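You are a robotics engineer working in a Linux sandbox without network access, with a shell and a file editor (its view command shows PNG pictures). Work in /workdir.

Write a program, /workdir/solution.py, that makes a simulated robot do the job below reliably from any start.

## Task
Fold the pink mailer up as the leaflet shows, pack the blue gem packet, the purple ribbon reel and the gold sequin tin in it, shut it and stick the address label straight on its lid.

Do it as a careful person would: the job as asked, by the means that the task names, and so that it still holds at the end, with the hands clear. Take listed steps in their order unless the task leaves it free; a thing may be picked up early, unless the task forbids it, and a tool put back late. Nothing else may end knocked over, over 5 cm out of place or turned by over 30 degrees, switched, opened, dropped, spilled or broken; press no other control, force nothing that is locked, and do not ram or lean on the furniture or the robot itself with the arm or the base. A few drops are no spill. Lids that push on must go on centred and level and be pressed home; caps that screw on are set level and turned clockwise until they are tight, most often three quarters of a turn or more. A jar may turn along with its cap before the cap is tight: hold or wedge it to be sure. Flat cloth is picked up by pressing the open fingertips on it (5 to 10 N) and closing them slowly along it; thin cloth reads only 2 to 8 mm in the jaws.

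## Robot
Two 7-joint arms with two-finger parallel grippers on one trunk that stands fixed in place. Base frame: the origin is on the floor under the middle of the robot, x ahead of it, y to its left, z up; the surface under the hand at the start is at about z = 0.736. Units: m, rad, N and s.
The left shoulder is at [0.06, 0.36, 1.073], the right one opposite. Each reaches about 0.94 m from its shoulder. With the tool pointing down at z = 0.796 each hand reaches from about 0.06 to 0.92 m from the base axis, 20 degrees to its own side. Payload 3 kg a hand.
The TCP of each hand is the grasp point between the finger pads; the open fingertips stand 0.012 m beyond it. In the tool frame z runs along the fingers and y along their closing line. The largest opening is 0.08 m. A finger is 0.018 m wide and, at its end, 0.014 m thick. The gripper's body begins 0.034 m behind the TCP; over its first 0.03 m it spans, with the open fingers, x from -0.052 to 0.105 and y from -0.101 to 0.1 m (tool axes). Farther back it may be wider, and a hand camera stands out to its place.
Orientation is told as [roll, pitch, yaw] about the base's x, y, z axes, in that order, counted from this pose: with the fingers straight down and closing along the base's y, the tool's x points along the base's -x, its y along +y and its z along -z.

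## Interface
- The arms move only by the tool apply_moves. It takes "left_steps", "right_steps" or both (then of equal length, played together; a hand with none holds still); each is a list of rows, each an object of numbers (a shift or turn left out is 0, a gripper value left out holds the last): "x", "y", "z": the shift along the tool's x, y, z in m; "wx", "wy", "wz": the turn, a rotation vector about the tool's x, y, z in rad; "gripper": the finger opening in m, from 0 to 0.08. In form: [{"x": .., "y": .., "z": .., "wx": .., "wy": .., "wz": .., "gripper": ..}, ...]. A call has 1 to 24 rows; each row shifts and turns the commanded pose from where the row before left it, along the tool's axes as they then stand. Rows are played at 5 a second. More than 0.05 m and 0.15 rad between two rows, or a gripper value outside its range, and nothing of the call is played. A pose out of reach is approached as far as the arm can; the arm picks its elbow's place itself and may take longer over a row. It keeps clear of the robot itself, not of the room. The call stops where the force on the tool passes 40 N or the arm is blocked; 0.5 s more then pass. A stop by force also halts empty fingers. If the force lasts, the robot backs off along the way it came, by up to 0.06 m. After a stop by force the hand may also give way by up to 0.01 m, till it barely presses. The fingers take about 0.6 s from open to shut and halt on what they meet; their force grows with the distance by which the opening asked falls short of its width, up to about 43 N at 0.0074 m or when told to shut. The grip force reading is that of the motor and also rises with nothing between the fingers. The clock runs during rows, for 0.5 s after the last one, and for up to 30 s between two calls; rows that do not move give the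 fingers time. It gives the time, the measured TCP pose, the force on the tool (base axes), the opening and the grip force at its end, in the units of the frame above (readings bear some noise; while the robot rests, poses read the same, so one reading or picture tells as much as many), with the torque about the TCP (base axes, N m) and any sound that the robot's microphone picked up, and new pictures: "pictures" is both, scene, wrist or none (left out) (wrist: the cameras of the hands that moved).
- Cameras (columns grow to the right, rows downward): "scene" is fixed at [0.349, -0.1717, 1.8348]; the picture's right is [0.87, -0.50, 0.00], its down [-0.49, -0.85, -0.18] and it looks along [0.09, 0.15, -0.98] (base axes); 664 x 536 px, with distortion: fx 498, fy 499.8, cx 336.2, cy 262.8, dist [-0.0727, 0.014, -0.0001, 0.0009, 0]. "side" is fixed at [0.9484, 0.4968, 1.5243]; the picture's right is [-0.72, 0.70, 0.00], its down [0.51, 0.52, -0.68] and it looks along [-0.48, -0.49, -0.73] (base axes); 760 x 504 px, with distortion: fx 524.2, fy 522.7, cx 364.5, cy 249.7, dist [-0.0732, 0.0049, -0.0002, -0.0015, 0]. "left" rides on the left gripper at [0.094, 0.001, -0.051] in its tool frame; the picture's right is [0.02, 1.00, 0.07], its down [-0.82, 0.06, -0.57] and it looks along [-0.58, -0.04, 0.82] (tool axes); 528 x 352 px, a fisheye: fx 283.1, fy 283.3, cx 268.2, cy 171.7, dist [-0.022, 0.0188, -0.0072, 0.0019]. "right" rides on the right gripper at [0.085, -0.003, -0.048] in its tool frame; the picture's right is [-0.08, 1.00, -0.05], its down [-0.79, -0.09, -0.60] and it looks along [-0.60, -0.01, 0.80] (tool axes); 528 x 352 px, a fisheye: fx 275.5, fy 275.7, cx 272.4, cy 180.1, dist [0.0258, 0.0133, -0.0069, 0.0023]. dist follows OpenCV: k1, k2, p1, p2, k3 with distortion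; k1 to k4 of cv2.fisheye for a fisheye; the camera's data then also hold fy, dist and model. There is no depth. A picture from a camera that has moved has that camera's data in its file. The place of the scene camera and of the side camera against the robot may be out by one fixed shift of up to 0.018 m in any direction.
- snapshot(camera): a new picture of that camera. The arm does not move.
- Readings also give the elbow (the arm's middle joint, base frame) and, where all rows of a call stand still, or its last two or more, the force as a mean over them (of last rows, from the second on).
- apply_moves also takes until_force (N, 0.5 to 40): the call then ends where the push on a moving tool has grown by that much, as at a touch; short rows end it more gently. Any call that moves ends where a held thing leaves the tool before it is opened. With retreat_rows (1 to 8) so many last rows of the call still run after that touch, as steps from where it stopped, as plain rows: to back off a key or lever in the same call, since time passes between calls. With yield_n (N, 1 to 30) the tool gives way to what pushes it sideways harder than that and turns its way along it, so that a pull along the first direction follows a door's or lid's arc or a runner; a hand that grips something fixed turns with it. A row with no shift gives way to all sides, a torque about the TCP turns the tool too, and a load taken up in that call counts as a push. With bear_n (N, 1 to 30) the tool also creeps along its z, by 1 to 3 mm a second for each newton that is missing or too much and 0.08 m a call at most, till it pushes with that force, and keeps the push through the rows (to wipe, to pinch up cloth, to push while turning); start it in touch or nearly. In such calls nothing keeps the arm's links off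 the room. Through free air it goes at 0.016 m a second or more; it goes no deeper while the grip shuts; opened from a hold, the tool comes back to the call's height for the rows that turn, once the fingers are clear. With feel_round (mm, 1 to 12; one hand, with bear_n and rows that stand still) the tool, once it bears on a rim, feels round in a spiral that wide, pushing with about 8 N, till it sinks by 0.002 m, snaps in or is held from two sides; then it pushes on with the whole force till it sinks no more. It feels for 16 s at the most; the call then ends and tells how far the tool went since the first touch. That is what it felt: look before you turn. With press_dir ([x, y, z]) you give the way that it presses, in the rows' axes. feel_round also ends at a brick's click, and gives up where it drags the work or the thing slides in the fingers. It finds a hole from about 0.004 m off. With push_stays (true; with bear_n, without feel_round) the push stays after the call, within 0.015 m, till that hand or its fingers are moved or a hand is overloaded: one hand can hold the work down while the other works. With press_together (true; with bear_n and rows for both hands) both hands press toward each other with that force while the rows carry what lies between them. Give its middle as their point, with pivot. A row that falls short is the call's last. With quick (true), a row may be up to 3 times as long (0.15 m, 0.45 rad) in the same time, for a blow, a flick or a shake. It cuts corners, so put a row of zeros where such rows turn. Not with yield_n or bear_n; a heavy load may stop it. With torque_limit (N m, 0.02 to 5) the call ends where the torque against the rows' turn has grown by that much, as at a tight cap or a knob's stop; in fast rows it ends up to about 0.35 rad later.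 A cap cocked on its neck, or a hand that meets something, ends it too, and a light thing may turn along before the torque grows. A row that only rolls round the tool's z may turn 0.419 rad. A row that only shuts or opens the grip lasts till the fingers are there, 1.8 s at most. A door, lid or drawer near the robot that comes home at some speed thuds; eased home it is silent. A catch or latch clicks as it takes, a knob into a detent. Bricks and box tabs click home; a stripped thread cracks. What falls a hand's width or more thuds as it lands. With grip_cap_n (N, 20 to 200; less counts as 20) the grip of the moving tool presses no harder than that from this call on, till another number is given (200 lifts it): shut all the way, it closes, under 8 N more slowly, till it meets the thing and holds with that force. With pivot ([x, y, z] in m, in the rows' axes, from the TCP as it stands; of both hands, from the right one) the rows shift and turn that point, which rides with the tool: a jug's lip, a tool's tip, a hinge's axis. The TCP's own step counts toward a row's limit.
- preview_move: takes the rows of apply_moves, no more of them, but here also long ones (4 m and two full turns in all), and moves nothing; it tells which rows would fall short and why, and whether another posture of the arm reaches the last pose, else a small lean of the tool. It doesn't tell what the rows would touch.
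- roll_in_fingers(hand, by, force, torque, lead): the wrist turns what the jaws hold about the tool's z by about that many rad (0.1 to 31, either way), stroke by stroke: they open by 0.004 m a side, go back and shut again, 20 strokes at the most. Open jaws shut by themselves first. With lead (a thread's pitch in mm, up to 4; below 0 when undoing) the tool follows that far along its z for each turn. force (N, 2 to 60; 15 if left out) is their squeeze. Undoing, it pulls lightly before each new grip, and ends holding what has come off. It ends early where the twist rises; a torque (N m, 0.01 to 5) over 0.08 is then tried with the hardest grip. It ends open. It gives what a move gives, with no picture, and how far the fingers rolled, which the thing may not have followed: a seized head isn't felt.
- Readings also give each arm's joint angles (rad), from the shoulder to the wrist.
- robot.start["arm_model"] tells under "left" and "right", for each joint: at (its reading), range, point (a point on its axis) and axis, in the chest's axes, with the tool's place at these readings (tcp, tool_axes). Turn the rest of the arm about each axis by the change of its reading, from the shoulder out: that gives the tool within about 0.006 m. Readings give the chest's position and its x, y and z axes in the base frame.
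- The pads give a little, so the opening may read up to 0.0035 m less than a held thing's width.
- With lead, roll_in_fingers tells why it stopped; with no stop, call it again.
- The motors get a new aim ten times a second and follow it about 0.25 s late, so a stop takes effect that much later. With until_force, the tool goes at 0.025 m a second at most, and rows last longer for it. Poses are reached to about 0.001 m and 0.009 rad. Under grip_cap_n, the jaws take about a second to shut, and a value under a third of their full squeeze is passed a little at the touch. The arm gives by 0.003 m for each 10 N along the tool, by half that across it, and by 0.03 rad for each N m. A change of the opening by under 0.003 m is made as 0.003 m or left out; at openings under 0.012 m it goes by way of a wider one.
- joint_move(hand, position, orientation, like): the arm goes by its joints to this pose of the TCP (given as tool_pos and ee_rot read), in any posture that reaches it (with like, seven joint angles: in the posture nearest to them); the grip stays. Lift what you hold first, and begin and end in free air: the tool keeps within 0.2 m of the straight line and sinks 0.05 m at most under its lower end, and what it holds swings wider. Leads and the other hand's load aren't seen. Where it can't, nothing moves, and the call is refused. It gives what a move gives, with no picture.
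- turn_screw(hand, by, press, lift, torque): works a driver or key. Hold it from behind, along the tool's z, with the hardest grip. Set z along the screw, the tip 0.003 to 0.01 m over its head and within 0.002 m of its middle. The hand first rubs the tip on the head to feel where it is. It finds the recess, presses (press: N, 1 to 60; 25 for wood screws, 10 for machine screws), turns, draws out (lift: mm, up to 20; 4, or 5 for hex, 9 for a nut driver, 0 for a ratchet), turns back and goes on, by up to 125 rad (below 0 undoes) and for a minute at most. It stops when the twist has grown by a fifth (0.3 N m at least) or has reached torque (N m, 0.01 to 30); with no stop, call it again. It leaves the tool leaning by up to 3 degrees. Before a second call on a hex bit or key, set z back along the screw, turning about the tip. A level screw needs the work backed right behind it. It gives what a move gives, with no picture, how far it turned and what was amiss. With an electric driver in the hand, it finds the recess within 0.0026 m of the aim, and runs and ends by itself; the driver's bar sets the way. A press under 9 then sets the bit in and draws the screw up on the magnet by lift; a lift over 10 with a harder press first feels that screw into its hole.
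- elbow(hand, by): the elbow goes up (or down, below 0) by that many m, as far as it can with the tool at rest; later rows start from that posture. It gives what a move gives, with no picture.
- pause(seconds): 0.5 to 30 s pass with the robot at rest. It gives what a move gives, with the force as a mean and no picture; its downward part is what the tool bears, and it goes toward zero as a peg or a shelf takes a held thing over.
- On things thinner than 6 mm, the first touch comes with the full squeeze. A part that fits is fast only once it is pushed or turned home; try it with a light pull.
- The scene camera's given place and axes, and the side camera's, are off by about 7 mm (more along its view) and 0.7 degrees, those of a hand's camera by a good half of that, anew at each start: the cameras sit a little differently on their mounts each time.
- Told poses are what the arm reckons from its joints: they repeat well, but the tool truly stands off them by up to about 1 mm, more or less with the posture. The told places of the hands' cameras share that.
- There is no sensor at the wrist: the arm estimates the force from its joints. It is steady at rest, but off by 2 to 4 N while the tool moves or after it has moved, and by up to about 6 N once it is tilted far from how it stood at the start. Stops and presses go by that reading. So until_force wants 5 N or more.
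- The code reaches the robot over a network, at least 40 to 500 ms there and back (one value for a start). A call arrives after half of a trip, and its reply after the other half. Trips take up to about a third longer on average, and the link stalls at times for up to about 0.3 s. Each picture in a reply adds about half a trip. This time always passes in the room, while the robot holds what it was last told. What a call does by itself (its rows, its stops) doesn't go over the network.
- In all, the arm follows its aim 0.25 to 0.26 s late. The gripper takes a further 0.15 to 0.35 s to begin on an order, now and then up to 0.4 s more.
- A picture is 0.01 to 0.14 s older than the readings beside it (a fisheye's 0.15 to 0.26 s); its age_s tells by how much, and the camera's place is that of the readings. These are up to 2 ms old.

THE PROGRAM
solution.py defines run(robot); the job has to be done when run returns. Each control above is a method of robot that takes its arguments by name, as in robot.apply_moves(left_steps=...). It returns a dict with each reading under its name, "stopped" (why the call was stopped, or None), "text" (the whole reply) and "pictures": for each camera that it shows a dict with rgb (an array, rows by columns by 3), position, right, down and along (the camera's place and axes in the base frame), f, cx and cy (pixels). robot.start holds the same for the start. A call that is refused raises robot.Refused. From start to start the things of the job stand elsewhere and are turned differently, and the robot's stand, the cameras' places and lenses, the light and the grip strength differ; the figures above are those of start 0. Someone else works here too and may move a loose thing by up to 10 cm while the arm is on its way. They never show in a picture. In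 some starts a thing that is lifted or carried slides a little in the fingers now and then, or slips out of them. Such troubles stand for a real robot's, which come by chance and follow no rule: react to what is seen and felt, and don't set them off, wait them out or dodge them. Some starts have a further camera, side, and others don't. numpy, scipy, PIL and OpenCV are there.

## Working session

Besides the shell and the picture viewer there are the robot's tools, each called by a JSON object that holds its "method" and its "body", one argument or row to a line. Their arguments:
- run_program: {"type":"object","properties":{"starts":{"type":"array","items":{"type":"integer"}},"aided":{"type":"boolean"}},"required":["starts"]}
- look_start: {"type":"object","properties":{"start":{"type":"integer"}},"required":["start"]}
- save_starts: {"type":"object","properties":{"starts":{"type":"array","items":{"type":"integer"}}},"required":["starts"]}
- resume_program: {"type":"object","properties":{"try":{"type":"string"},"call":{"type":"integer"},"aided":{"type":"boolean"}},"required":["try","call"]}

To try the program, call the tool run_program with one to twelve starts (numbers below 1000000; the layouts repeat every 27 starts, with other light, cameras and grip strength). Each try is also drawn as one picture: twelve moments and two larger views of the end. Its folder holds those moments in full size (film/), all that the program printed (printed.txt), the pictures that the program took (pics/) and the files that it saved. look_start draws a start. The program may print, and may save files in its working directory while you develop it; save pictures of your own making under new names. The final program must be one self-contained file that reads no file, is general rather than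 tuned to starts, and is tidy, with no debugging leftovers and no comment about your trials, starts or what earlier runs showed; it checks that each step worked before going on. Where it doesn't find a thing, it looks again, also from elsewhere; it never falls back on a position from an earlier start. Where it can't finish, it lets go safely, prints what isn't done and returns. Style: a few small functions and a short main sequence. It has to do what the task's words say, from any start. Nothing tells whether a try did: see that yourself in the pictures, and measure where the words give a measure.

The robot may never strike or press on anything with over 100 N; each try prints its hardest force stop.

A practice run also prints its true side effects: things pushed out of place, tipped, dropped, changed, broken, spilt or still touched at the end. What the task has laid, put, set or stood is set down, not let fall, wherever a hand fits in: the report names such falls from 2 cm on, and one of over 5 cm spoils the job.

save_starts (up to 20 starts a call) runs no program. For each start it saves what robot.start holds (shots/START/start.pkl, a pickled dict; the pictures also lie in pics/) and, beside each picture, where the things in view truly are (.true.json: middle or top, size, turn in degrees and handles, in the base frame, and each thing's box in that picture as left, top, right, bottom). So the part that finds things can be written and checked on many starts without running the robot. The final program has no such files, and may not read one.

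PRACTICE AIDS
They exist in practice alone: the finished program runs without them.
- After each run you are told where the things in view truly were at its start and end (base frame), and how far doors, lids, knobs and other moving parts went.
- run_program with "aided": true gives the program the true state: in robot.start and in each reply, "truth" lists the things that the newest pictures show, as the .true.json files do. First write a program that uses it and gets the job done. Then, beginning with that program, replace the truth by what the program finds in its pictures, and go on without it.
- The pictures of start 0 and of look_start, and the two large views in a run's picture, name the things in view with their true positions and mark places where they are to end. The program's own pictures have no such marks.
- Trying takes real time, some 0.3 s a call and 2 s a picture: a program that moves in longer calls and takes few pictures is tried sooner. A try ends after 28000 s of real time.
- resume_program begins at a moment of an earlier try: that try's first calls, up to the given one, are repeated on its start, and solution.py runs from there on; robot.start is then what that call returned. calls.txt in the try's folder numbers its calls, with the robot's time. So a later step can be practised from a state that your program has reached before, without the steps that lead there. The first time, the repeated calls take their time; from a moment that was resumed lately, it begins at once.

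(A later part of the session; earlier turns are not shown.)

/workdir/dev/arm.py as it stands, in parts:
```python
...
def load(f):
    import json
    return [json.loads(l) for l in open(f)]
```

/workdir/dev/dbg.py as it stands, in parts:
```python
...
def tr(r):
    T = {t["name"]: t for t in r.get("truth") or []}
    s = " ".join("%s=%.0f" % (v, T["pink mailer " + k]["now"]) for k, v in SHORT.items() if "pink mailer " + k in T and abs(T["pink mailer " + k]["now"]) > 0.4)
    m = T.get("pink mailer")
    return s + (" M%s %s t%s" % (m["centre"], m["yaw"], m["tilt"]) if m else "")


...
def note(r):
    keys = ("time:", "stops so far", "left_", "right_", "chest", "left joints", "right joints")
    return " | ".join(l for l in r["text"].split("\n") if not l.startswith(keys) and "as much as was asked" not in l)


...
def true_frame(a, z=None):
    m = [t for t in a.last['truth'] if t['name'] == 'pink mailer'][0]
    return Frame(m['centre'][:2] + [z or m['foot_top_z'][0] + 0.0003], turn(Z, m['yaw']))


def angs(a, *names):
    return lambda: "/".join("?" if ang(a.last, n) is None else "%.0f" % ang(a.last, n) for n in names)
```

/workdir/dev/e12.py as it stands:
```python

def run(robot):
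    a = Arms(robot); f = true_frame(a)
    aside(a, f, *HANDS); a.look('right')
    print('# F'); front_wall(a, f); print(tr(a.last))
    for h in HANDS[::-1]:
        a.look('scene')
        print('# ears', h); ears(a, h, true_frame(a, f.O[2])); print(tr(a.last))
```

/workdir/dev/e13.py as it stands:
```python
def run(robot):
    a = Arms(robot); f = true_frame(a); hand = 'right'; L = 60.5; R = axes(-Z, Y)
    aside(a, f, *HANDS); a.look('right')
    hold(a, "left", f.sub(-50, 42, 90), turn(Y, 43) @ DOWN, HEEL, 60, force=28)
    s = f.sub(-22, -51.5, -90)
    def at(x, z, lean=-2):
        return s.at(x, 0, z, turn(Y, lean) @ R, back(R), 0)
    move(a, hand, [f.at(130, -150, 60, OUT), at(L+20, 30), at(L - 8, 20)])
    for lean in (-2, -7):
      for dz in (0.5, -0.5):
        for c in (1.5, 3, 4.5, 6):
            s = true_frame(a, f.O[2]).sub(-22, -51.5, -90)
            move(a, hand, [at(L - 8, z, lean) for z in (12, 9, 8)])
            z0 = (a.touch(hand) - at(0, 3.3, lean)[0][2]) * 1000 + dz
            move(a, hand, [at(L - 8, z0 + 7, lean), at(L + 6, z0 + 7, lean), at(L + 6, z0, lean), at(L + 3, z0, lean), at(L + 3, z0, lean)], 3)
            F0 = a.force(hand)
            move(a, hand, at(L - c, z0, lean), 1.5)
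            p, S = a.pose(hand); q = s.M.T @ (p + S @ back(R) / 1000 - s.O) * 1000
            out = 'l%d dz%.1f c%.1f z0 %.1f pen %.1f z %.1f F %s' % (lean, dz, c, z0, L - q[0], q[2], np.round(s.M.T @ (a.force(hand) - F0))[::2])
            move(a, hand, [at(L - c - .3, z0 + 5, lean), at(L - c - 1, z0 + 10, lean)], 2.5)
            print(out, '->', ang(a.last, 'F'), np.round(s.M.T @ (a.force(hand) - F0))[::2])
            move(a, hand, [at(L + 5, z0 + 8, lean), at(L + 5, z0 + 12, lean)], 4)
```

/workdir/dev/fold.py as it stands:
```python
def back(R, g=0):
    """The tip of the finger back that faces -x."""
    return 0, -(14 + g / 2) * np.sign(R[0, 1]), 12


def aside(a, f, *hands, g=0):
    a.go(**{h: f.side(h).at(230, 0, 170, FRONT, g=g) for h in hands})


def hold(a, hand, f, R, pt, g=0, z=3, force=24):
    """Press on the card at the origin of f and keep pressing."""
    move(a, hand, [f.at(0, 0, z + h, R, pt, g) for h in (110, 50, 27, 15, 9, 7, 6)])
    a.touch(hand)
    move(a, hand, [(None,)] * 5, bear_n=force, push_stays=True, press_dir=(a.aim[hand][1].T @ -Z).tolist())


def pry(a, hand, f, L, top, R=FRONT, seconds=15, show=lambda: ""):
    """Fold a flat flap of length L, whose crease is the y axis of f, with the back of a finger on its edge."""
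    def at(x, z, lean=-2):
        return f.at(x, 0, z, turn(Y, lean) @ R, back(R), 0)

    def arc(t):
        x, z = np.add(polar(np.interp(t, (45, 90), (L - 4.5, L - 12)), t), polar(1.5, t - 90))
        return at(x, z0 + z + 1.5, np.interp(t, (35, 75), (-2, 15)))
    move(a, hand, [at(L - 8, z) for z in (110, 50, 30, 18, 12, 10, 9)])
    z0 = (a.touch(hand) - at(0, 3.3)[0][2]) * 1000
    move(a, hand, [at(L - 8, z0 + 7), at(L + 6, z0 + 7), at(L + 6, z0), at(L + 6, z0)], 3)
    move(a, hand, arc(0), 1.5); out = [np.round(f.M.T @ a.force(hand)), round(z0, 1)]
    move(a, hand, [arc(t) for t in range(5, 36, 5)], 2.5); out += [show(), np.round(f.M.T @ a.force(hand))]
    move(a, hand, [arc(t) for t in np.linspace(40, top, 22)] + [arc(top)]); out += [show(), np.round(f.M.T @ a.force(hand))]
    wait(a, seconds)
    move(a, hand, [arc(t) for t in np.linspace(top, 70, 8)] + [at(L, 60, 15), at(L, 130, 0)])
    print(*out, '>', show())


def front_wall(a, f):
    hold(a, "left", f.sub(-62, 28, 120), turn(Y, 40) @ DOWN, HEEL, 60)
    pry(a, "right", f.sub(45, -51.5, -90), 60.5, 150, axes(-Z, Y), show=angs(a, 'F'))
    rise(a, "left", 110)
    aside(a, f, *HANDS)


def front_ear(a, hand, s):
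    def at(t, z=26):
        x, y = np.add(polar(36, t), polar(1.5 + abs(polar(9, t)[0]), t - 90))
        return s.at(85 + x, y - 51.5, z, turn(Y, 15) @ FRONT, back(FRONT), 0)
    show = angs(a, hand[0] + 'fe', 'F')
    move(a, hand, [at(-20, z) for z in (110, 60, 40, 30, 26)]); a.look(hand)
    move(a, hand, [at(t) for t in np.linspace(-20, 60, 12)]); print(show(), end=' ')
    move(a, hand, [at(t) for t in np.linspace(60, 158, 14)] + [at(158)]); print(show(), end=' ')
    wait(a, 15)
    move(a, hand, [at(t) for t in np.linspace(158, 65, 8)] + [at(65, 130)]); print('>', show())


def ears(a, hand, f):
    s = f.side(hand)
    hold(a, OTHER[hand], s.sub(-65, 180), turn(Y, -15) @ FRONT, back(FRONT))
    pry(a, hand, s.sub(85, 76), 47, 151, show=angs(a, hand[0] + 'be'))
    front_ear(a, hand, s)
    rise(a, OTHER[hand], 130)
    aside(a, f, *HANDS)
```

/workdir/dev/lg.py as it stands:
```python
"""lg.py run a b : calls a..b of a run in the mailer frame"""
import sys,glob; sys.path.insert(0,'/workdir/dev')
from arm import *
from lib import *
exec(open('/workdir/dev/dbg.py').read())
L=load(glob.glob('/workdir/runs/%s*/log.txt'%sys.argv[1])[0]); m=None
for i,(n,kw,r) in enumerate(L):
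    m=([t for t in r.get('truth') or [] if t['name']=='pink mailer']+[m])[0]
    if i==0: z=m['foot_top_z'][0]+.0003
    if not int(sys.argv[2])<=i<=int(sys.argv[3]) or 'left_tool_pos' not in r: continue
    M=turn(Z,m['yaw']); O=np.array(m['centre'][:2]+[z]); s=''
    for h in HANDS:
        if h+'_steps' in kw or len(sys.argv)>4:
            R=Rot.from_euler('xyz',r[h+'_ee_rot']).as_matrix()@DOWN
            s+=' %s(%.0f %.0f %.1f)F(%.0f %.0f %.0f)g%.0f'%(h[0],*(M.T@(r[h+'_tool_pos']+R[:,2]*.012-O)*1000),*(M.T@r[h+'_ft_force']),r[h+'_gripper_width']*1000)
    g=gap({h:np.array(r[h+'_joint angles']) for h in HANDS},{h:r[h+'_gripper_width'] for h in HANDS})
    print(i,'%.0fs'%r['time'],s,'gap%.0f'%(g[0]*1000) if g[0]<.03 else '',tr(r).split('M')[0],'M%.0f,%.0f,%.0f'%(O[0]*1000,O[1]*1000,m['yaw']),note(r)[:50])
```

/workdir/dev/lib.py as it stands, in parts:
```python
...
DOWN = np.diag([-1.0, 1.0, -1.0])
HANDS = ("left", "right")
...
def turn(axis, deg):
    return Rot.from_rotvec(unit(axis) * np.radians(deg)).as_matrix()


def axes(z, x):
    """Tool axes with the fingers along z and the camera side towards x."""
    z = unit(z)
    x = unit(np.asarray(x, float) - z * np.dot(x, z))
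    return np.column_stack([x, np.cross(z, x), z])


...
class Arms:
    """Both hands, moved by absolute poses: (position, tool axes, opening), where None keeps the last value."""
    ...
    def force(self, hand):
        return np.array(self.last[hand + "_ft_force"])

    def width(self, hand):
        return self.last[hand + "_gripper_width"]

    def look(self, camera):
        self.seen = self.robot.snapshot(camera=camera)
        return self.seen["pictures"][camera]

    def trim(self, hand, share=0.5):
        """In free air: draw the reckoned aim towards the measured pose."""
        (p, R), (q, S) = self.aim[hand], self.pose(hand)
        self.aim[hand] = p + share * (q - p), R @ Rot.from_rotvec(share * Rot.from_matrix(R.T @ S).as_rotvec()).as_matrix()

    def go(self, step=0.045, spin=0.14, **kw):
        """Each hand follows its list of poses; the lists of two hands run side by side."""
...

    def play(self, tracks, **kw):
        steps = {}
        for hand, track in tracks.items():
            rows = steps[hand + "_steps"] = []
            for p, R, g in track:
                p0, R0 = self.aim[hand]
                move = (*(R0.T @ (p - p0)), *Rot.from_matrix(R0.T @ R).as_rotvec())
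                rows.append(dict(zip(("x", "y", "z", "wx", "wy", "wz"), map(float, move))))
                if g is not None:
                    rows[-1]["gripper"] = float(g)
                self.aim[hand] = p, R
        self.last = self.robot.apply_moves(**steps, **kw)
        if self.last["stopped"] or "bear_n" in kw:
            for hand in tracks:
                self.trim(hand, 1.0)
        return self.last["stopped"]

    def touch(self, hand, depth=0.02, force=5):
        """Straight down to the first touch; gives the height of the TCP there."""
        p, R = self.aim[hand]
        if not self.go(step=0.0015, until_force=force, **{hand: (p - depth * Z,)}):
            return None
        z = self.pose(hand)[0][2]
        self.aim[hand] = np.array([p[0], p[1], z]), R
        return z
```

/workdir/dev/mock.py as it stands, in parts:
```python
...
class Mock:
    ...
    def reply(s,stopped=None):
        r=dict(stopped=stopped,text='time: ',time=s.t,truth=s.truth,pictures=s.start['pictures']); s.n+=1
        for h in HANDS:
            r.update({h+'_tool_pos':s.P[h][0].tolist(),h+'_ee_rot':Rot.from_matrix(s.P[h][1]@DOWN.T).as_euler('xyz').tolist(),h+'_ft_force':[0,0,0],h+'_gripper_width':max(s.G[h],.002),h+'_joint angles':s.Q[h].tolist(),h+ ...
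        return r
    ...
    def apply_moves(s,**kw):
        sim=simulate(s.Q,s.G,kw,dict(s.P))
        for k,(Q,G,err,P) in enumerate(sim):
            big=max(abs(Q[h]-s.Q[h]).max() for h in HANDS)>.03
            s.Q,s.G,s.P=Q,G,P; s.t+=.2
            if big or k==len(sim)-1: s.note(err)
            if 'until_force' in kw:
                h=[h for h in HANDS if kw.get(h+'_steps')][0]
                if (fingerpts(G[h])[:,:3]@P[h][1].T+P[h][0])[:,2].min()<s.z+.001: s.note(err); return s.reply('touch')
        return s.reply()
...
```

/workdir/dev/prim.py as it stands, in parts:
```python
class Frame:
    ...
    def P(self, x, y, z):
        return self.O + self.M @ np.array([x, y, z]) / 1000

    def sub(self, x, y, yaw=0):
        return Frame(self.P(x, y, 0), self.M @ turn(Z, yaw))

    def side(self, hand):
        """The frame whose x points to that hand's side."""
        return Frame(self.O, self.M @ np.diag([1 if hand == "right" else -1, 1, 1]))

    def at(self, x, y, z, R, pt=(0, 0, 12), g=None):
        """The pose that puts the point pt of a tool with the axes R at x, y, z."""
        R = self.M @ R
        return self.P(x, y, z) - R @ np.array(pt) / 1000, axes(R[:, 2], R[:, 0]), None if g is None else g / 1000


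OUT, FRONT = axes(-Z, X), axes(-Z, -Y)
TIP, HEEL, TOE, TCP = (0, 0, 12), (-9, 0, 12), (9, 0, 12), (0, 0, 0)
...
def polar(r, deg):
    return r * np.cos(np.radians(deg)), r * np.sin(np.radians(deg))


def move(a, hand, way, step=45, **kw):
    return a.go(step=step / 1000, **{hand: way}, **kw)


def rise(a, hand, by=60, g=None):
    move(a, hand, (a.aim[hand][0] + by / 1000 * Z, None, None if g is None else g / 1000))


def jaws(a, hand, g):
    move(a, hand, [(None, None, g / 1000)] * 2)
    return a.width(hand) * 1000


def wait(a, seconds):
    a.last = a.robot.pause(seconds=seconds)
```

```bash
cd /workdir; cat > dev/defl.py <<'E'
import sys,glob,itertools; sys.path.insert(0,'/workdir/dev')
from arm import *; from lib import *
for run in sys.argv[1:]:
 L=load(glob.glob('/workdir/runs/%s*/log.txt'%run)[0])
 for h in HANDS:
  res=[]
  for oth,mp,mr,bp,br in itertools.product((0,1),repeat=5):
    pose=lambda r:(np.array(r[h+'_tool_pos']),Rot.from_euler('xyz',r[h+'_ee_rot']).as_matrix()@DOWN)
    p,R=pose(L[0][2]); E=[];W=[]
    for i,(n,kw,r) in enumerate(L):
        if h+'_tool_pos' not in r: continue
        for s in kw.get(h+'_steps',[]): p,R=p+R@[s[k] for k in 'xyz'],R@Rot.from_rotvec([s['w'+k] for k in 'xyz']).as_matrix()
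        q,S=pose(r); mine=h+'_steps' in kw; press=h+'_still pressing with' in r
        if r['stopped'] and mine: p=q if mp else np.r_[p[:2],q[2]]; R=S if mr else R
        elif r['stopped'] and oth and not press: p,R=q,S
        elif mine and 'bear_n' in kw: p=q if bp else p; R=S if br else R
        elif mine and np.linalg.norm(r[h+'_ft_force'])<4: E.append((q-p)*1000); W.append(Rot.from_matrix(S@R.T).as_rotvec()*1000)
    if E: res.append((round(np.sqrt(np.mean(np.square(E)[:,:2])),2),np.round(np.sqrt(np.mean(np.square(E),0)),1).tolist(),round(np.sqrt(np.mean(np.square(W))),1),'other,pos,rot,bearpos,bearrot',oth,mp,mr,bp,br))
  seen=set()
  for r in sorted(res):
    if str(r[:3]) not in seen and len(seen)<4: seen.add(str(r[:3])); print(run,h,*r)
E
python3 dev/defl.py 031 032
```

```text
031 left 0.42 [0.4, 0.5, 7.0] 2.4 other,pos,rot,bearpos,bearrot 1 0 0 0 0
031 left 0.44 [0.4, 0.4, 6.2] 2.4 other,pos,rot,bearpos,bearrot 1 0 0 1 0
031 left 0.49 [0.5, 0.5, 7.0] 2.7 other,pos,rot,bearpos,bearrot 1 0 0 0 1
031 left 0.51 [0.5, 0.5, 7.0] 2.4 other,pos,rot,bearpos,bearrot 1 1 0 0 0
031 right 0.47 [0.6, 0.3, 5.5] 2.6 other,pos,rot,bearpos,bearrot 1 1 0 0 0
031 right 0.49 [0.5, 0.4, 5.5] 2.6 other,pos,rot,bearpos,bearrot 1 0 0 0 0
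031 right 0.53 [0.7, 0.3, 4.7] 2.6 other,pos,rot,bearpos,bearrot 1 1 0 1 0
031 right 0.55 [0.6, 0.4, 4.7] 2.6 other,pos,rot,bearpos,bearrot 1 0 0 1 0
032 left 0.34 [0.1, 0.5, 0.3] 2.9 other,pos,rot,bearpos,bearrot 0 0 0 0 0
032 right 0.47 [0.5, 0.5, 0.4] 0.9 other,pos,rot,bearpos,bearrot 1 1 1 0 0
032 right 0.47 [0.5, 0.5, 0.4] 2.0 other,pos,rot,bearpos,bearrot 1 1 0 0 0
032 right 0.54 [0.6, 0.5, 0.4] 1.0 other,pos,rot,bearpos,bearrot 0 1 1 0 0
032 right 0.54 [0.6, 0.5, 0.4] 2.6 other,pos,rot,bearpos,bearrot 0 1 0 0 0
```

```bash
cd /workdir/dev; python3 - <<'E'
s=open('lib.py').read()
a=s.index('    def trim('); b=s.index('    def go(')
s=s[:a]+'''    def trim(self, hand, share):
        """Draw the reckoned aim towards the measured pose."""
        (p, R), (q, S) = self.aim[hand], self.pose(hand)
        share = 1.0 if np.linalg.norm(q - p) > 0.002 else share
        self.aim[hand] = p + share * (q - p), R @ Rot.from_rotvec(share * Rot.from_matrix(R.T @ S).as_rotvec()).as_matrix()

'''+s[b:]
s=s.replace("def play(self, tracks, **kw):","def play(self, tracks, pushing=False, **kw):")
s=s.replace('''        if self.last["stopped"] or "bear_n" in kw:
            for hand in tracks:
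                self.trim(hand, 1.0)
''','''        for hand in HANDS:
            if self.last["stopped"] or hand in tracks and "bear_n" in kw:
                self.trim(hand, 1.0)
            elif hand in tracks and not pushing:
                self.trim(hand, 0.4)
''')
a=s.index('        p, R = self.aim[hand]\n        if not self.go(step=0.0015')
s=s[:a]+'''        if self.go(step=0.0015, until_force=force, **{hand: (self.aim[hand][0] - depth * Z,)}):
            return self.aim[hand][0][2]
'''
open('lib.py','w').write(s)
s=open('fold.py').read()
s=s.replace("arc(0), 1.5)","arc(0), 1.5, pushing=True)").replace("36, 5)], 2.5)","36, 5)], 2.5, pushing=True)").replace("f.sub(45, -51.5","f.sub(40, -51.5")
s=s.replace("np.interp(t, (45, 90), (L - 4.5, L - 12))","np.interp(t, (45, 90), (L - 5, L - 12))")
open('fold.py','w').write(s)
E
./mk prim.py fold.py dbg.py e12.py
```

```text
(no output)
```

{"method": "run_program", "body": {
  "starts": [15],
  "aided": true
}}

```text
start 15: the program ran to its end; ended at 210 s after 55 calls; force stops 0; side effects: none; picture: runs/033_start15/film.png
truly, at the start (base frame, m): pink mailer middle [0.526, -0.018, 0.74], turned -92.0 degrees; blue gem packet middle [0.582, 0.26, 0.748], turned -102.0 degrees; pink mailer inside top [0.53, -0.018, 0.742], turned -92.0 degrees; purple ribbon reel middle [0.324, 0.202, 0.747], turned 98.0 degrees; gold sequin tin middle [0.605, -0.264, 0.746], turned -97.0 degrees; address label middle [0.654, -0.375, 0.814], turned -94.0 degrees; label feeder middle [0.702, -0.379, 0.776], turned -94.0 degrees; pink mailer left inner wall middle [0.532, 0.168, 0.74], turned to -0.0 degrees (shut 90.0, open 0.0); pink mailer left wall top middle [0.531, 0.135, 0.74], turned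 to -0.0 degrees (shut 90.0, open 0.0); pink mailer left outer wall middle [0.53, 0.101, 0.74], turned to -0.0 degrees (shut 90.0, open 0.0); pink mailer right inner wall middle [0.521, -0.204, 0.74], turned to -0.0 degrees (shut 90.0, open 0.0); pink mailer left back ear middle [0.61, 0.087, 0.74], turned to 0.0 degrees (shut 90.0, open 0.0); pink mailer left front ear middle [0.449, 0.092, 0.74], turned to -0.0 degrees (shut 90.0, open 0.0); pink mailer right wall top middle [0.522, -0.171, 0.74], turned to -0.0 degrees (shut 90.0, open 0.0); pink mailer right back ear middle [0.604, -0.128, 0.74], turned to 0.0 degrees (shut 90.0, open 0.0); pink mailer right outer wall middle [0.523, -0.137, 0.74], turned to -0.0 degrees (shut 90.0, open 0.0)
truly, at the end (base frame, m): pink mailer middle [0.533, -0.019, 0.74], turned -91.0 degrees; blue gem packet middle [0.582, 0.26, 0.748], turned -102.0 degrees; pink mailer inside top [0.537, -0.019, 0.742], turned -91.0 degrees; purple ribbon reel middle [0.324, 0.202, 0.747], turned 98.0 degrees; gold sequin tin middle [0.605, -0.264, 0.746], turned -97.0 degrees; address label middle [0.654, -0.375, 0.814], turned -94.0 degrees; pink mailer right inner wall middle [0.53, -0.205, 0.74], turned to -0.0 degrees (shut 90.0, open 0.0); pink mailer left inner wall middle [0.537, 0.167, 0.74], turned to -0.0 degrees (shut 90.0, open 0.0); pink mailer right wall top middle [0.531, -0.172, 0.74], turned to -0.0 degrees (shut 90.0, open 0.0); pink mailer left wall top middle [0.536, 0.134, 0.74], turned to 0.0 degrees (shut 90.0, open 0.0); pink mailer right outer wall middle [0.531, -0.138, 0.74], turned to 0.0 degrees (shut 90.0, open 0.0); pink mailer left outer wall middle [0.536, 0.1, 0.74], turned to 0.0 degrees (shut 90.0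, open 0.0); pink mailer right front ear middle [0.451, -0.125, 0.741], turned to -0.0 degrees (shut 90.0, open 0.0); pink mailer right back ear middle [0.612, -0.106, 0.763], turned to 90.0 degrees (shut 90.0, open 0.0); pink mailer left back ear middle [0.616, 0.064, 0.763], turned to 89.7 degrees (shut 90.0, open 0.0); pink mailer left front ear middle [0.455, 0.09, 0.741], turned to -0.0 degrees (shut 90.0, open 0.0)
truly, parts that move: pink mailer left inner wall turns from 90 (shut) to 0 (open) degrees: -0 at the start, -0 to -0 on the way, -0 at the end; pink mailer left wall top turns from 90 (shut) to 0 (open) degrees: -0 at the start, -0 to -0 on the way, 0 at the end; pink mailer left outer wall turns from 90 (shut) to 0 (open) degrees: -0 at the start, -0 to -0 on the way, 0 at the end; pink mailer right inner wall turns from 90 (shut) to 0 (open) degrees: -0 at the start, -0 to -0 on the way, -0 at the end; pink mailer left back ear turns from 90 (shut) to 0 (open) degrees: 0 at the start, -0.1 to 150.1 on the way, 89.7 at the end; pink mailer left front ear turns from 90 (shut) to 0 (open) degrees: -0 at the start, -0 to -0 on the way, -0 at the end; pink mailer right wall top turns from 90 (shut) to 0 (open) degrees: -0 at the start, -0 to -0 on the way, -0 at the end; pink mailer right back ear turns from 90 (shut) to 0 (open) degrees: 0 at the start, -0.1 to 151.4 on the way, 90 at the end
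# F
[10. -1.  5.] -0.3 2 [ 1. -1. -0.] 2 [ 2. -1.  1.] > 2
 M[0.529, -0.019, 0.74] -91.0 t0
# ears right
[ 9. -4.  7.] -0.1 27 [ 7. -3.  2.] 151 [-1. -1.  2.] > 90
-0/? -0/2 > -0/?
rbe=90 M[0.531, -0.015, 0.74] -92.0 t0
# ears left
[12. -5.  8.] -0.9 30 [11. -5.  3.] 150 [ 2. -1.  1.] > 90
-0/? -0/2 > -0/?
lbe=90 rbe=90 M[0.533, -0.019, 0.74] -91.0 t0
```

```bash
cd /workdir/dev; python3 - <<'E'
s=open('fold.py').read()
a=s.index('def pry('); b=s.index('def front_ear(')
s=s[:a]+'''def pry(a, hand, f, L, top, R=FRONT, slide=0, seconds=15, show=lambda: ""):
    """Fold a flat flap of length L, whose crease is the y axis of f, with the back of a finger on its edge."""
    def at(x, z, lean=-2, y=0):
        return f.at(x, y, z, turn(Y, lean) @ R, back(R), 0)

    def arc(t):
        x, z = np.add(polar(np.interp(t, (0, 45, 90), (L - 2.5, L - 4.5, L - 12)), t), polar(1.5, t - 90))
        return at(x + edge - L, floor + z + 1.5, np.interp(t, (35, 75), (-2, 15)), np.interp(t, (45, 90), (0, slide)))
    move(a, hand, [at(L - 6, z, y=slide) for z in (110, 50)])
    move(a, hand, [at(L - 6, z) for z in (30, 18, 12, 10, 9)])
    a.touch(hand)
    floor, edge = f.of(a.pose(hand), back(R))[2] - 2.9, L
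    move(a, hand, at(L - 6, floor + 7)); out = [round(floor, 1)]
    for lift in (20, 30, 35):
        move(a, hand, [at(edge + 9, floor + 7), at(edge + 9, floor), at(edge + 4, floor)], 2.5)
        move(a, hand, at(edge - 8, floor), 1, until_force=5)
        edge = f.of(a.pose(hand), back(R))[0]
        move(a, hand, [arc(t) for t in range(0, lift + 1, 5)], 2.5, pushing=True); out += ['| e%.1f' % (edge - L), show(), np.round(f.M.T @ a.force(hand))[0]]
    move(a, hand, [arc(t) for t in np.linspace(40, top, 22)] + [arc(top)]); out += [show(), np.round(f.M.T @ a.force(hand))]
    wait(a, seconds)
    move(a, hand, [arc(t) for t in np.linspace(top, 70, 8)] + [at(L, 60, 15, slide), at(L, 130, 0, slide)])
    print(*out, '>', show())


def front_wall(a, f):
    hold(a, "left", f.sub(-48, 36, 105), turn(Y, 42) @ DOWN, HEEL, 50)
    pry(a, "right", f.sub(24, -51.5, -90), 60.5, 150, axes(-Z, Y), 35, show=angs(a, 'F'))
    rise(a, "left", 110)
    aside(a, f, *HANDS)


'''+s[b:]
s=s.replace("force=24","force=28")
open('fold.py','w').write(s)
s=open('prim.py').read()
s=s.replace('''    def at(self''','''    def of(self, pose, pt=(0, 0, 12)):
        """Where the point pt of a tool in that pose is."""
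        return self.M.T @ ((pose[0] - self.O) * 1000 + pose[1] @ pt)

    def at(self''')
s=s.replace('''        R = self.M @ R
        return self.P(x, y, z) - R @ np.array(pt) / 1000, axes(R[:, 2], R[:, 0]), None''','''        R = self.M @ R
        return self.P(x, y, z) - R @ np.array(pt) / 1000, axes(R[:, 2], R[:, 0]), None''')
s=s.replace("+ pose[1] @ pt)","+ pose[1] @ np.multiply(pt, (1, np.linalg.det(self.M), 1)))")
open('prim.py','w').write(s)
E
./mk prim.py fold.py dbg.py e12.py; cd ..; python3 - <<'E'
s=open('dev/mock.py').read()
s=s.replace("if 'until_force' in kw:","if 'until_force' in kw and abs((sim[-1][3][[h for h in HANDS if kw.get(h+'_steps')][0]][0]-sim[0][3][[h for h in HANDS if kw.get(h+'_steps')][0]][0])[2])<.002:\n                if k==3: s.note(err); return s.reply('touch')\n            elif 'until_force' in kw:")
open('dev/mock.py','w').write(s)
E
python3 dev/mock.py 15
```

```text
             gap  258 (8, 8)@1 joint (0.55, 'r4') low 216 ymin -0.49 xmax 0.63
F            gap    4 (8, 8)@18 joint (0.4, 'r4') low  15 ymin -0.49 xmax 0.77
ears         gap   29 (8, 8)@69 joint (0.4, 'r4') low  23 ymin -0.49 xmax 0.76
```

```bash
cd /workdir/dev; sed -i 's/f.sub(-48, 36, 105)/f.sub(-54, 37, 98)/; s/f.sub(24, -51.5/f.sub(25, -51.5/' fold.py; ./mk prim.py fold.py dbg.py e12.py; cd ..; python3 dev/mock.py 15
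```

```text
             gap  258 (8, 8)@1 joint (0.55, 'r4') low 216 ymin -0.49 xmax 0.63
F            gap   13 (8, 8)@19 joint (0.4, 'r4') low  15 ymin -0.49 xmax 0.78
ears         gap   29 (8, 8)@69 joint (0.4, 'r4') low  23 ymin -0.49 xmax 0.76
```

{"method": "run_program", "body": {
  "starts": [15],
  "aided": true
}}

```text
start 15: the program ran to its end; ended at 272 s after 79 calls; force stops 0; side effects: none; picture: runs/034_start15/film.png
truly, at the start (base frame, m): pink mailer middle [0.526, -0.018, 0.74], turned -92.0 degrees; blue gem packet middle [0.582, 0.26, 0.748], turned -102.0 degrees; pink mailer inside top [0.53, -0.018, 0.742], turned -92.0 degrees; purple ribbon reel middle [0.324, 0.202, 0.747], turned 98.0 degrees; gold sequin tin middle [0.605, -0.264, 0.746], turned -97.0 degrees; address label middle [0.654, -0.375, 0.814], turned -94.0 degrees; label feeder middle [0.702, -0.379, 0.776], turned -94.0 degrees; pink mailer left inner wall middle [0.532, 0.168, 0.74], turned to -0.0 degrees (shut 90.0, open 0.0); pink mailer left wall top middle [0.531, 0.135, 0.74], turned to -0.0 degrees (shut 90.0, open 0.0); pink mailer left outer wall middle [0.53, 0.101, 0.74], turned to -0.0 degrees (shut 90.0, open 0.0); pink mailer right inner wall middle [0.521, -0.204, 0.74], turned to -0.0 degrees (shut 90.0, open 0.0); pink mailer left back ear middle [0.61, 0.087, 0.74], turned to 0.0 degrees (shut 90.0, open 0.0); pink mailer left front ear middle [0.449, 0.092, 0.74], turned to -0.0 degrees (shut 90.0, open 0.0); pink mailer right wall top middle [0.522, -0.171, 0.74], turned to -0.0 degrees (shut 90.0, open 0.0); pink mailer right back ear middle [0.604, -0.128, 0.74], turned to 0.0 degrees (shut 90.0, open 0.0);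 pink mailer right outer wall middle [0.523, -0.137, 0.74], turned to -0.0 degrees (shut 90.0, open 0.0)
truly, at the end (base frame, m): pink mailer middle [0.531, -0.018, 0.74], turned -92.0 degrees; blue gem packet middle [0.582, 0.26, 0.748], turned -102.0 degrees; pink mailer inside top [0.535, -0.018, 0.742], turned -92.0 degrees; purple ribbon reel middle [0.324, 0.202, 0.747], turned 98.0 degrees; gold sequin tin middle [0.605, -0.264, 0.746], turned -97.0 degrees; address label middle [0.654, -0.375, 0.814], turned -94.0 degrees; pink mailer left inner wall middle [0.538, 0.168, 0.74], turned to -0.0 degrees (shut 90.0, open 0.0); pink mailer right inner wall middle [0.525, -0.204, 0.74], turned to -0.0 degrees (shut 90.0, open 0.0); pink mailer left wall top middle [0.536, 0.135, 0.74], turned to -0.0 degrees (shut 90.0, open 0.0); pink mailer right wall top middle [0.526, -0.171, 0.74], turned to -0.0 degrees (shut 90.0, open 0.0); pink mailer right outer wall middle [0.527, -0.137, 0.74], turned to 0.0 degrees (shut 90.0, open 0.0); pink mailer left outer wall middle [0.535, 0.101, 0.74], turned to 0.0 degrees (shut 90.0, open 0.0); pink mailer left back ear middle [0.615, 0.064, 0.763], turned to 89.4 degrees (shut 90.0, open 0.0); pink mailer right back ear middle [0.609, -0.105, 0.763], turned to 91.7 degrees (shut 90.0, open 0.0); pink mailer right front ear middle [0.447, -0.123, 0.74], turned to 0.0 degrees (shut 90.0, open 0.0); pink mailer left front ear middle [0.454, 0.092, 0.74], turned to 0.0 degrees (shut 90.0, open 0.0)
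truly, parts that move: pink mailer left inner wall turns from 90 (shut) to 0 (open) degrees: -0 at the start, -0 to -0 on the way, -0 at the end; pink mailer left wall top turns from 90 (shut) to 0 (open) degrees: -0 at the start, -0 to -0 on the way, -0 at the end; pink mailer left outer wall turns from 90 (shut) to 0 (open) degrees: -0 at the start, -0 to -0 on the way, 0 at the end; pink mailer right inner wall turns from 90 (shut) to 0 (open) degrees: -0 at the start, -0 to -0 on the way, -0 at the end; pink mailer left back ear turns from 90 (shut) to 0 (open) degrees: 0 at the start, -0.1 to 149.6 on the way, 89.4 at the end; pink mailer left front ear turns from 90 (shut) to 0 (open) degrees: -0 at the start, -0 to -0 on the way, 0 at the end; pink mailer right wall top turns from 90 (shut) to 0 (open) degrees: -0 at the start, -0 to -0 on the way, -0 at the end; pink mailer right back ear turns from 90 (shut) to 0 (open) degrees: 0 at the start, -0.1 to 153.1 on the way, 91.7 at the end
# F
0.3 | e4.2 -0 0.0 | e7.4 -0 1.0 | e11.6 -0 1.0 -0 [ 0. -2.  0.] > -0
 M[0.528, -0.019, 0.74] -92.0 t0
# ears right
0.5 | e-0.8 18 4.0 | e-1.8 32 4.0 | e-2.7 45 0.0 153 [-1.  1.  0.] > 92
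-0/? -0/-0 > -0/?
rbe=92 M[0.529, -0.017, 0.74] -92.0 t0
# ears left
-0.5 | e0.2 17 7.0 | e0.1 29 6.0 | e2.2 28 3.0 150 [ 2. -0.  2.] > 89
0/? 0/-0 > 0/?
lbe=89 rbe=92 M[0.531, -0.018, 0.74] -92.0 t0
```

```bash
cd /workdir; python3 dev/lg.py 034 7 16 both; python3 - <<'E'
import sys; sys.path.insert(0,'/workdir/dev')
from arm import *
L=load('/workdir/runs/034_start15/log.txt')
for i in (11,14): print(L[i][2]['stopped'])
E
```

```text
7 14s  l(-52 30 8.3)F(-3 -9 28)g50 r(25 -121 9.4)F(0 -2 1)g0 gap19   M527,-18,-92 
8 16s  l(-53 30 8.3)F(-2 -8 28)g50 r(24 -122 3.6)F(0 -1 0)g0 gap23   M527,-19,-92 
9 18s  l(-53 30 8.3)F(-3 -8 28)g50 r(24 -121 7.4)F(-1 -3 -1)g0 gap21   M527,-19,-92 
10 21s  l(-53 30 8.3)F(-2 -8 28)g50 r(24 -132 0.7)F(-4 -4 3)g0 gap28   M527,-19,-92 
11 22s  l(-53 30 8.3)F(-2 -8 28)g50 r(24 -131 0.8)F(-0 -2 1)g0 gap28   M527,-19,-92 
12 25s  l(-53 30 8.3)F(-2 -7 28)g50 r(24 -125 19.4)F(-1 -0 -1)g0 gap18   M527,-19,-92 
13 28s  l(-53 31 8.3)F(-2 -7 27)g50 r(24 -135 0.7)F(-0 -2 1)g0    M527,-19,-92 
14 30s  l(-53 31 8.3)F(-2 -7 28)g50 r(25 -134 1.0)F(0 1 -0)g0    M527,-19,-92 
15 34s  l(-53 30 8.3)F(-2 -7 27)g50 r(24 -124 28.8)F(-1 -1 -0)g0 gap16   M528,-19,-92 
16 38s  l(-53 30 8.3)F(-1 -6 27)g50 r(23 -139 0.5)F(-1 -1 3)g0    M528,-19,-92 
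stopped in row 3 (right hand): the force on the tool changed by as much as was asked; the commanded pose now lies on the row's line, as far along as the tool got
stopped in row 4 (right hand): the force on the tool changed by as much as was asked; the commanded pose now lies on the row's line, as far along as the tool got
```

```bash
cd /workdir/dev; python3 - <<'E'
s=open('fold.py').read()
s=s.replace('''        move(a, hand, [at(edge + 9, floor + 7), at(edge + 9, floor), at(edge + 4, floor)], 2.5)
        move(a, hand, at(edge - 8, floor), 1, until_force=5)
        edge = f.of(a.pose(hand), back(R))[0]
''','''        move(a, hand, [at(L + 6, floor + 7), at(L + 6, floor), at(L + 3, floor)], 3)
        move(a, hand, arc(0), 1.5, pushing=True)
        while f.of(a.pose(hand))[0] - f.of(a.aim[hand])[0] < 1.4 and edge > L - 5:
            edge -= 1
            move(a, hand, arc(0), pushing=True)
''').replace("(L - 2.5, L - 4.5, L - 12)","(L - 3, L - 4.5, L - 12)").replace("- 2.9, L","- 3.1, L")
open('fold.py','w').write(s)
E
./mk prim.py fold.py dbg.py e12.py
```

```text
(no output)
```

{"method": "run_program", "body": {
  "starts": [15],
  "aided": true
}}

```text
start 15: the program ran to its end; ended at 264 s after 83 calls; force stops 0; side effects: none; picture: runs/035_start15/film.png
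truly, at the start (base frame, m): pink mailer middle [0.526, -0.018, 0.74], turned -92.0 degrees; blue gem packet middle [0.582, 0.26, 0.748], turned -102.0 degrees; pink mailer inside top [0.53, -0.018, 0.742], turned -92.0 degrees; purple ribbon reel middle [0.324, 0.202, 0.747], turned 98.0 degrees; gold sequin tin middle [0.605, -0.264, 0.746], turned -97.0 degrees; address label middle [0.654, -0.375, 0.814], turned -94.0 degrees; label feeder middle [0.702, -0.379, 0.776], turned -94.0 degrees; pink mailer left inner wall middle [0.532, 0.168, 0.74], turned to -0.0 degrees (shut 90.0, open 0.0); pink mailer left wall top middle [0.531, 0.135, 0.74], turned to -0.0 degrees (shut 90.0, open 0.0); pink mailer left outer wall middle [0.53, 0.101, 0.74], turned to -0.0 degrees (shut 90.0, open 0.0); pink mailer right inner wall middle [0.521, -0.204, 0.74], turned to -0.0 degrees (shut 90.0, open 0.0); pink mailer left back ear middle [0.61, 0.087, 0.74], turned to 0.0 degrees (shut 90.0, open 0.0); pink mailer left front ear middle [0.449, 0.092, 0.74], turned to -0.0 degrees (shut 90.0, open 0.0); pink mailer right wall top middle [0.522, -0.171, 0.74], turned to -0.0 degrees (shut 90.0, open 0.0); pink mailer right back ear middle [0.604, -0.128, 0.74], turned to 0.0 degrees (shut 90.0, open 0.0); pink mailer right outer wall middle [0.523, -0.137, 0.74], turned to -0.0 degrees (shut 90.0, open 0.0)
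truly, at the end (base frame, m): pink mailer middle [0.537, -0.021, 0.74], turned -89.0 degrees; blue gem packet middle [0.582, 0.26, 0.748], turned -102.0 degrees; pink mailer inside top [0.541, -0.021, 0.742], turned -89.0 degrees; purple ribbon reel middle [0.324, 0.202, 0.747], turned 98.0 degrees; gold sequin tin middle [0.605, -0.264, 0.746], turned -97.0 degrees; address label middle [0.654, -0.375, 0.814], turned -94.0 degrees; pink mailer left inner wall middle [0.532, 0.165, 0.74], turned to -0.0 degrees (shut 90.0, open 0.0); pink mailer right inner wall middle [0.541, -0.207, 0.74], turned to -0.0 degrees (shut 90.0, open 0.0); pink mailer right wall top middle [0.54, -0.174, 0.74], turned to -0.0 degrees (shut 90.0, open 0.0); pink mailer left wall top middle [0.533, 0.132, 0.74], turned to -0.0 degrees (shut 90.0, open 0.0); pink mailer right front ear middle [0.504, -0.107, 0.773], turned to 88.6 degrees (shut 90.0, open 0.0); pink mailer left front ear middle [0.5, 0.063, 0.773], turned to 91.0 degrees (shut 90.0, open 0.0); pink mailer right outer wall middle [0.54, -0.14, 0.74], turned to 0.0 degrees (shut 90.0, open 0.0); pink mailer left outer wall middle [0.534, 0.098, 0.74], turned to 0.0 degrees (shut 90.0, open 0.0); pink mailer left back ear middle [0.615, 0.066, 0.763], turned to 90.1 degrees (shut 90.0, open 0.0); pink mailer right back ear middle [0.619, -0.104, 0.763], turned to 90.3 degrees (shut 90.0, open 0.0)
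truly, parts that move: pink mailer left inner wall turns from 90 (shut) to 0 (open) degrees: -0 at the start, -0 to -0 on the way, -0 at the end; pink mailer left wall top turns from 90 (shut) to 0 (open) degrees: -0 at the start, -0 to -0 on the way, -0 at the end; pink mailer left outer wall turns from 90 (shut) to 0 (open) degrees: -0 at the start, -0 to 0.2 on the way, 0 at the end; pink mailer right inner wall turns from 90 (shut) to 0 (open) degrees: -0 at the start, -0 to -0 on the way, -0 at the end; pink mailer left back ear turns from 90 (shut) to 0 (open) degrees: 0 at the start, -0.1 to 150.9 on the way, 90.1 at the end; pink mailer left front ear turns from 90 (shut) to 0 (open) degrees: -0 at the start, -12.6 to 152.7 on the way, 91 at the end; pink mailer right wall top turns from 90 (shut) to 0 (open) degrees: -0 at the start, -0 to -0 on the way, -0 at the end; pink mailer right back ear turns from 90 (shut) to 0 (open) degrees: 0 at the start, -0.1 to 151.3 on the way, 90.3 at the end
# F
0.1 | e-1.0 12 7.0 | e-3.0 24 8.0 | e-4.0 32 5.0 140 [ 5. -1. 11.] > 84
lfe=-1 rfe=-1 M[0.535, -0.022, 0.74] -88.0 t0
# ears right
0.1 | e0.0 16 6.0 | e0.0 28 4.0 | e0.0 38 1.0 151 [-1. -0.  1.] > 90
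57/? 149/82 > 89/?
lfe=-1 rfe=89 rbe=90 M[0.535, -0.02, 0.74] -89.0 t0
# ears left
-0.4 | e0.0 17 8.0 | e0.0 30 7.0 | e0.0 41 2.0 151 [ 2. -1.  2.] > 90
57/? 153/80 > 91/?
lfe=91 rfe=89 lbe=90 rbe=90 M[0.537, -0.021, 0.74] -89.0 t0
```

```bash
cd /workdir; python3 dev/lg.py 035 20 25 both; cd dev; python3 - <<'E'
s=open('fold.py').read()
a=s.index('def pry('); b=s.index('def front_ear(')
s=s[:a]+'''def pry(a, hand, f, L, top, R=FRONT, g=0, slide=0, seconds=15, show=lambda: ""):
    """Fold a flat flap of length L, whose crease is the y axis of f, with the back of a finger on its edge."""
    def at(x, y, z, lean=-2):
        return f.at(x, y, z, turn(Y, lean) @ R, back(R, g), g)

    def arc(t, y):
        x, z = np.add(polar(np.interp(t, (0, 45, 90), (L - 3, L - 4.5, L - 12)), t), polar(1.5, t - 90))
        return at(x + edge - L, y, floor + z + 1.5, np.interp(t, (40, 80), (-2, 15 - g / 8)))
    move(a, hand, [at(L + 10, slide, 110), at(L + 10, slide, 50)])
    move(a, hand, [at(L - 6, 0, z) for z in (30, 18, 12, 10, 9)])
    a.touch(hand)
    floor, edge = f.of(a.pose(hand), back(R, g))[2] - 3.1, L
    move(a, hand, at(L - 6, 0, floor + 7)); out = [round(floor, 1)]
    for lift in (20, 40):
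        move(a, hand, [at(L + 6, 0, floor + 7), at(L + 6, 0, floor), at(L + 3, 0, floor)], 3)
        move(a, hand, arc(0, 0), 1.5, pushing=True)
        while f.of(a.pose(hand))[0] - f.of(a.aim[hand])[0] < 1.2 and edge > L - 4:
            edge -= 1
            move(a, hand, arc(0, 0), pushing=True)
        move(a, hand, [arc(t, 0) for t in range(0, lift + 1, 5)], 2.5, pushing=True); out += ['| e%.1f' % (edge - L), show(), np.round(f.M.T @ a.force(hand))[0]]
    move(a, hand, [at(L + 12, 0, floor + 15), at(L + 12, slide, floor + 15), at(L + 9, slide, floor + 1)], 8); out += ['rest', show()]
    move(a, hand, [arc(t, slide) for t in range(1, 40, 3)], 3)
    move(a, hand, [arc(t, slide) for t in (*np.linspace(40, top, 22), top)]); out += [show(), np.round(f.M.T @ a.force(hand))]
    wait(a, seconds)
    move(a, hand, [arc(t, slide) for t in np.linspace(top, 70, 8)] + [at(L, slide, 60), at(L, slide, 130)])
    print(*out, '>', show())


def front_wall(a, f):
    hold(a, "left", f.sub(-42, 37, 98), turn(Y, 42) @ DOWN, HEEL, 70)
    pry(a, "right", f.sub(-35, -51.5, -90), 60.5, 150, axes(-Z, Y), 56, 90, show=angs(a, 'F'))
    rise(a, "left", 110)
    aside(a, f, *HANDS)


'''+s[b:]
open('fold.py','w').write(s)
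E
./mk prim.py fold.py dbg.py e12.py; cd ..; python3 dev/mock.py 15
```

```text
20 41s  l(-53 30 8.3)F(0 -1 27)g50 r(21 -126 0.6)F(1 -8 6)g0 gap24 F=6  M531,-20,-91 
21 42s  l(-53 30 8.3)F(0 -1 27)g50 r(21 -126 0.6)F(1 -8 6)g0 gap25 F=6  M531,-20,-91 
22 46s  l(-53 30 8.6)F(1 -1 28)g50 r(22 -116 29.4)F(-0 -5 -3)g0 gap15 F=32 B=1  M531,-20,-91 
23 51s  l(-53 29 8.0)F(1 -0 28)g50 r(53 -32 26.2)F(-1 -5 11)g0 gap17 F=140 lfe=-10 rfe=-10  M535,-22,-88 
24 67s  l(-53 29 8.0)F(1 -0 28)g50 r(53 -32 25.9)F(-2 -4 9)g0 gap16 F=141 lfe=-13 rfe=-13  M535,-22,-88 
25 70s  l(-53 29 8.0)F(1 -1 29)g50 r(48 -139 126.4)F(0 -0 -1)g0  F=84 lfe=-1 rfe=-1  M535,-22,-88 
             gap  258 (8, 8)@1 joint (0.55, 'r4') low 216 ymin -0.49 xmax 0.63
F            gap   12 (8, 8)@19 joint (0.38, 'r4') low  15 ymin -0.49 xmax 0.78
ears         gap   25 (8, 8)@78 joint (0.4, 'r4') low  23 ymin -0.49 xmax 0.76
```

```bash
cd /workdir/dev; sed -i 's/60.5, 150, axes/60.5, 141, axes/' fold.py; cat >> fold.py <<'E'


def back_wall(a, f):
    def at(t, g=None, out=0):
        y, z = np.add(polar(44, t), polar(37, t + 90))
        return f.at(85, 51.5 + y, 1.5 + z, turn(X, min(t - 45, 24)) @ FRONT, (0, 0, out), g)
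    show = angs(a, 'B', 'lid', 'F', 'rbe')
    move(a, "right", [at(0, 40, out) for out in (90, 40, 15, 4, 0)])
    move(a, "right", [at(0, 2)] * 2, grip_cap_n=20); print('w', a.width('right'), a.last['right_gripper_force'])
    move(a, "right", [at(t) for t in np.linspace(0, 69, 20)], pushing=True); print(show(), a.force('right'))
    move(a, "right", [at(t) for t in np.linspace(69, 90, 12)], pushing=True); a.look('right'); print(show(), a.force('right'))
    s = f.side("left")
    hold(a, "left", s.sub(85, 22), turn(Y, 10) @ turn(X, 27) @ FRONT, (0, -47 * np.sign(FRONT[0, 1]), 12), 80, 57, 22); print(show(), a.force('left'))
    jaws(a, "right", 30)
    move(a, "right", [at(90, 30, 60)])
    aside(a, f, "right")


def side_wall(a, hand, s):
    H = hand[0].upper(); show = angs(a, H + 'o', H + 't', H + 'i')
    a.look(hand)
    pry(a, hand, s.sub(153, 26), 63, 140, seconds=1, show=show)

    def lift(t, g=None, out=0):
        x, z = polar(np.interp(t, (0, 30), (68, 65)), t)
        return s.at(88.2 + x, -18, 1.5 + z, turn(Y, -t / 7) @ FRONT, (0, 0, 42 + out), g)
    move(a, hand, [lift(0, 70, out) for out in (70, 30, 10, 0)])
    jaws(a, hand, 2); print('w', a.width(hand), show())
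    move(a, hand, [lift(t) for t in np.linspace(0, 85, 24)], pushing=True); print(show(), a.force(hand))
    wait(a, 8)
    move(a, hand, [lift(t) for t in np.linspace(85, 55, 6)], pushing=True)
    jaws(a, hand, 60); print('rest', show())

    def roll(x, z, g=60):
        return s.at(x + g / 2, -14, z, FRONT, TIP, g)
    move(a, hand, [lift(50, 60, 60), roll(190, 140), roll(190, 88)], 30)
    move(a, hand, [roll(76, 88)], 6); print(show(), a.force(hand)); a.look('side')
    move(a, hand, [roll(58, 76), roll(49, 66), roll(49, 50)], 4); print(show(), a.force(hand))
    move(a, hand, [roll(49, 50, 52)] * 3 + [roll(49, 50, 44)] * 3 + [roll(49, 22, 44)], 3); print(show(), a.force(hand)); a.look('side')
    for g in (36, 28, 22, 16):
        move(a, hand, [(roll(91.5 - g, 22, g)[0],), (None, None, g / 1000)]); print(g, show(), a.force(hand))
    move(a, hand, [(roll(85, 22, 0)[0],), (None, None, 0.0)]); print(a.width(hand), show(), a.force(hand)); a.look('side')
E
cat > e12.py <<'E'

def run(robot):
    a = Arms(robot); f = true_frame(a); now = lambda: true_frame(a, f.O[2])
    aside(a, f, *HANDS); a.look('right')
    print('# F'); front_wall(a, f); print(tr(a.last))
    for h in HANDS[::-1]:
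        a.look('scene')
        print('# ears', h); ears(a, h, now()); print(tr(a.last))
    print('# B'); back_wall(a, now()); print(tr(a.last))
    print('# side'); side_wall(a, 'right', now()); print(tr(a.last))
E
./mk prim.py fold.py dbg.py e12.py; cd ..; python3 dev/mock.py 15
```

```text
             gap  258 (8, 8)@1 joint (0.55, 'r4') low 216 ymin -0.49 xmax 0.63
F            gap   12 (8, 8)@19 joint (0.38, 'r4') low  15 ymin -0.49 xmax 0.78
ears         gap   25 (8, 8)@78 joint (0.4, 'r4') low  23 ymin -0.49 xmax 0.76
B            gap   21 (8, 8)@94 joint (0.17, 'l6') low  29 ymin -0.49 xmax 0.88 SHORT 0.023
side         gap    8 (8, 8)@132 joint (0.17, 'l6') low  29 ymin -0.49 xmax 0.60
```

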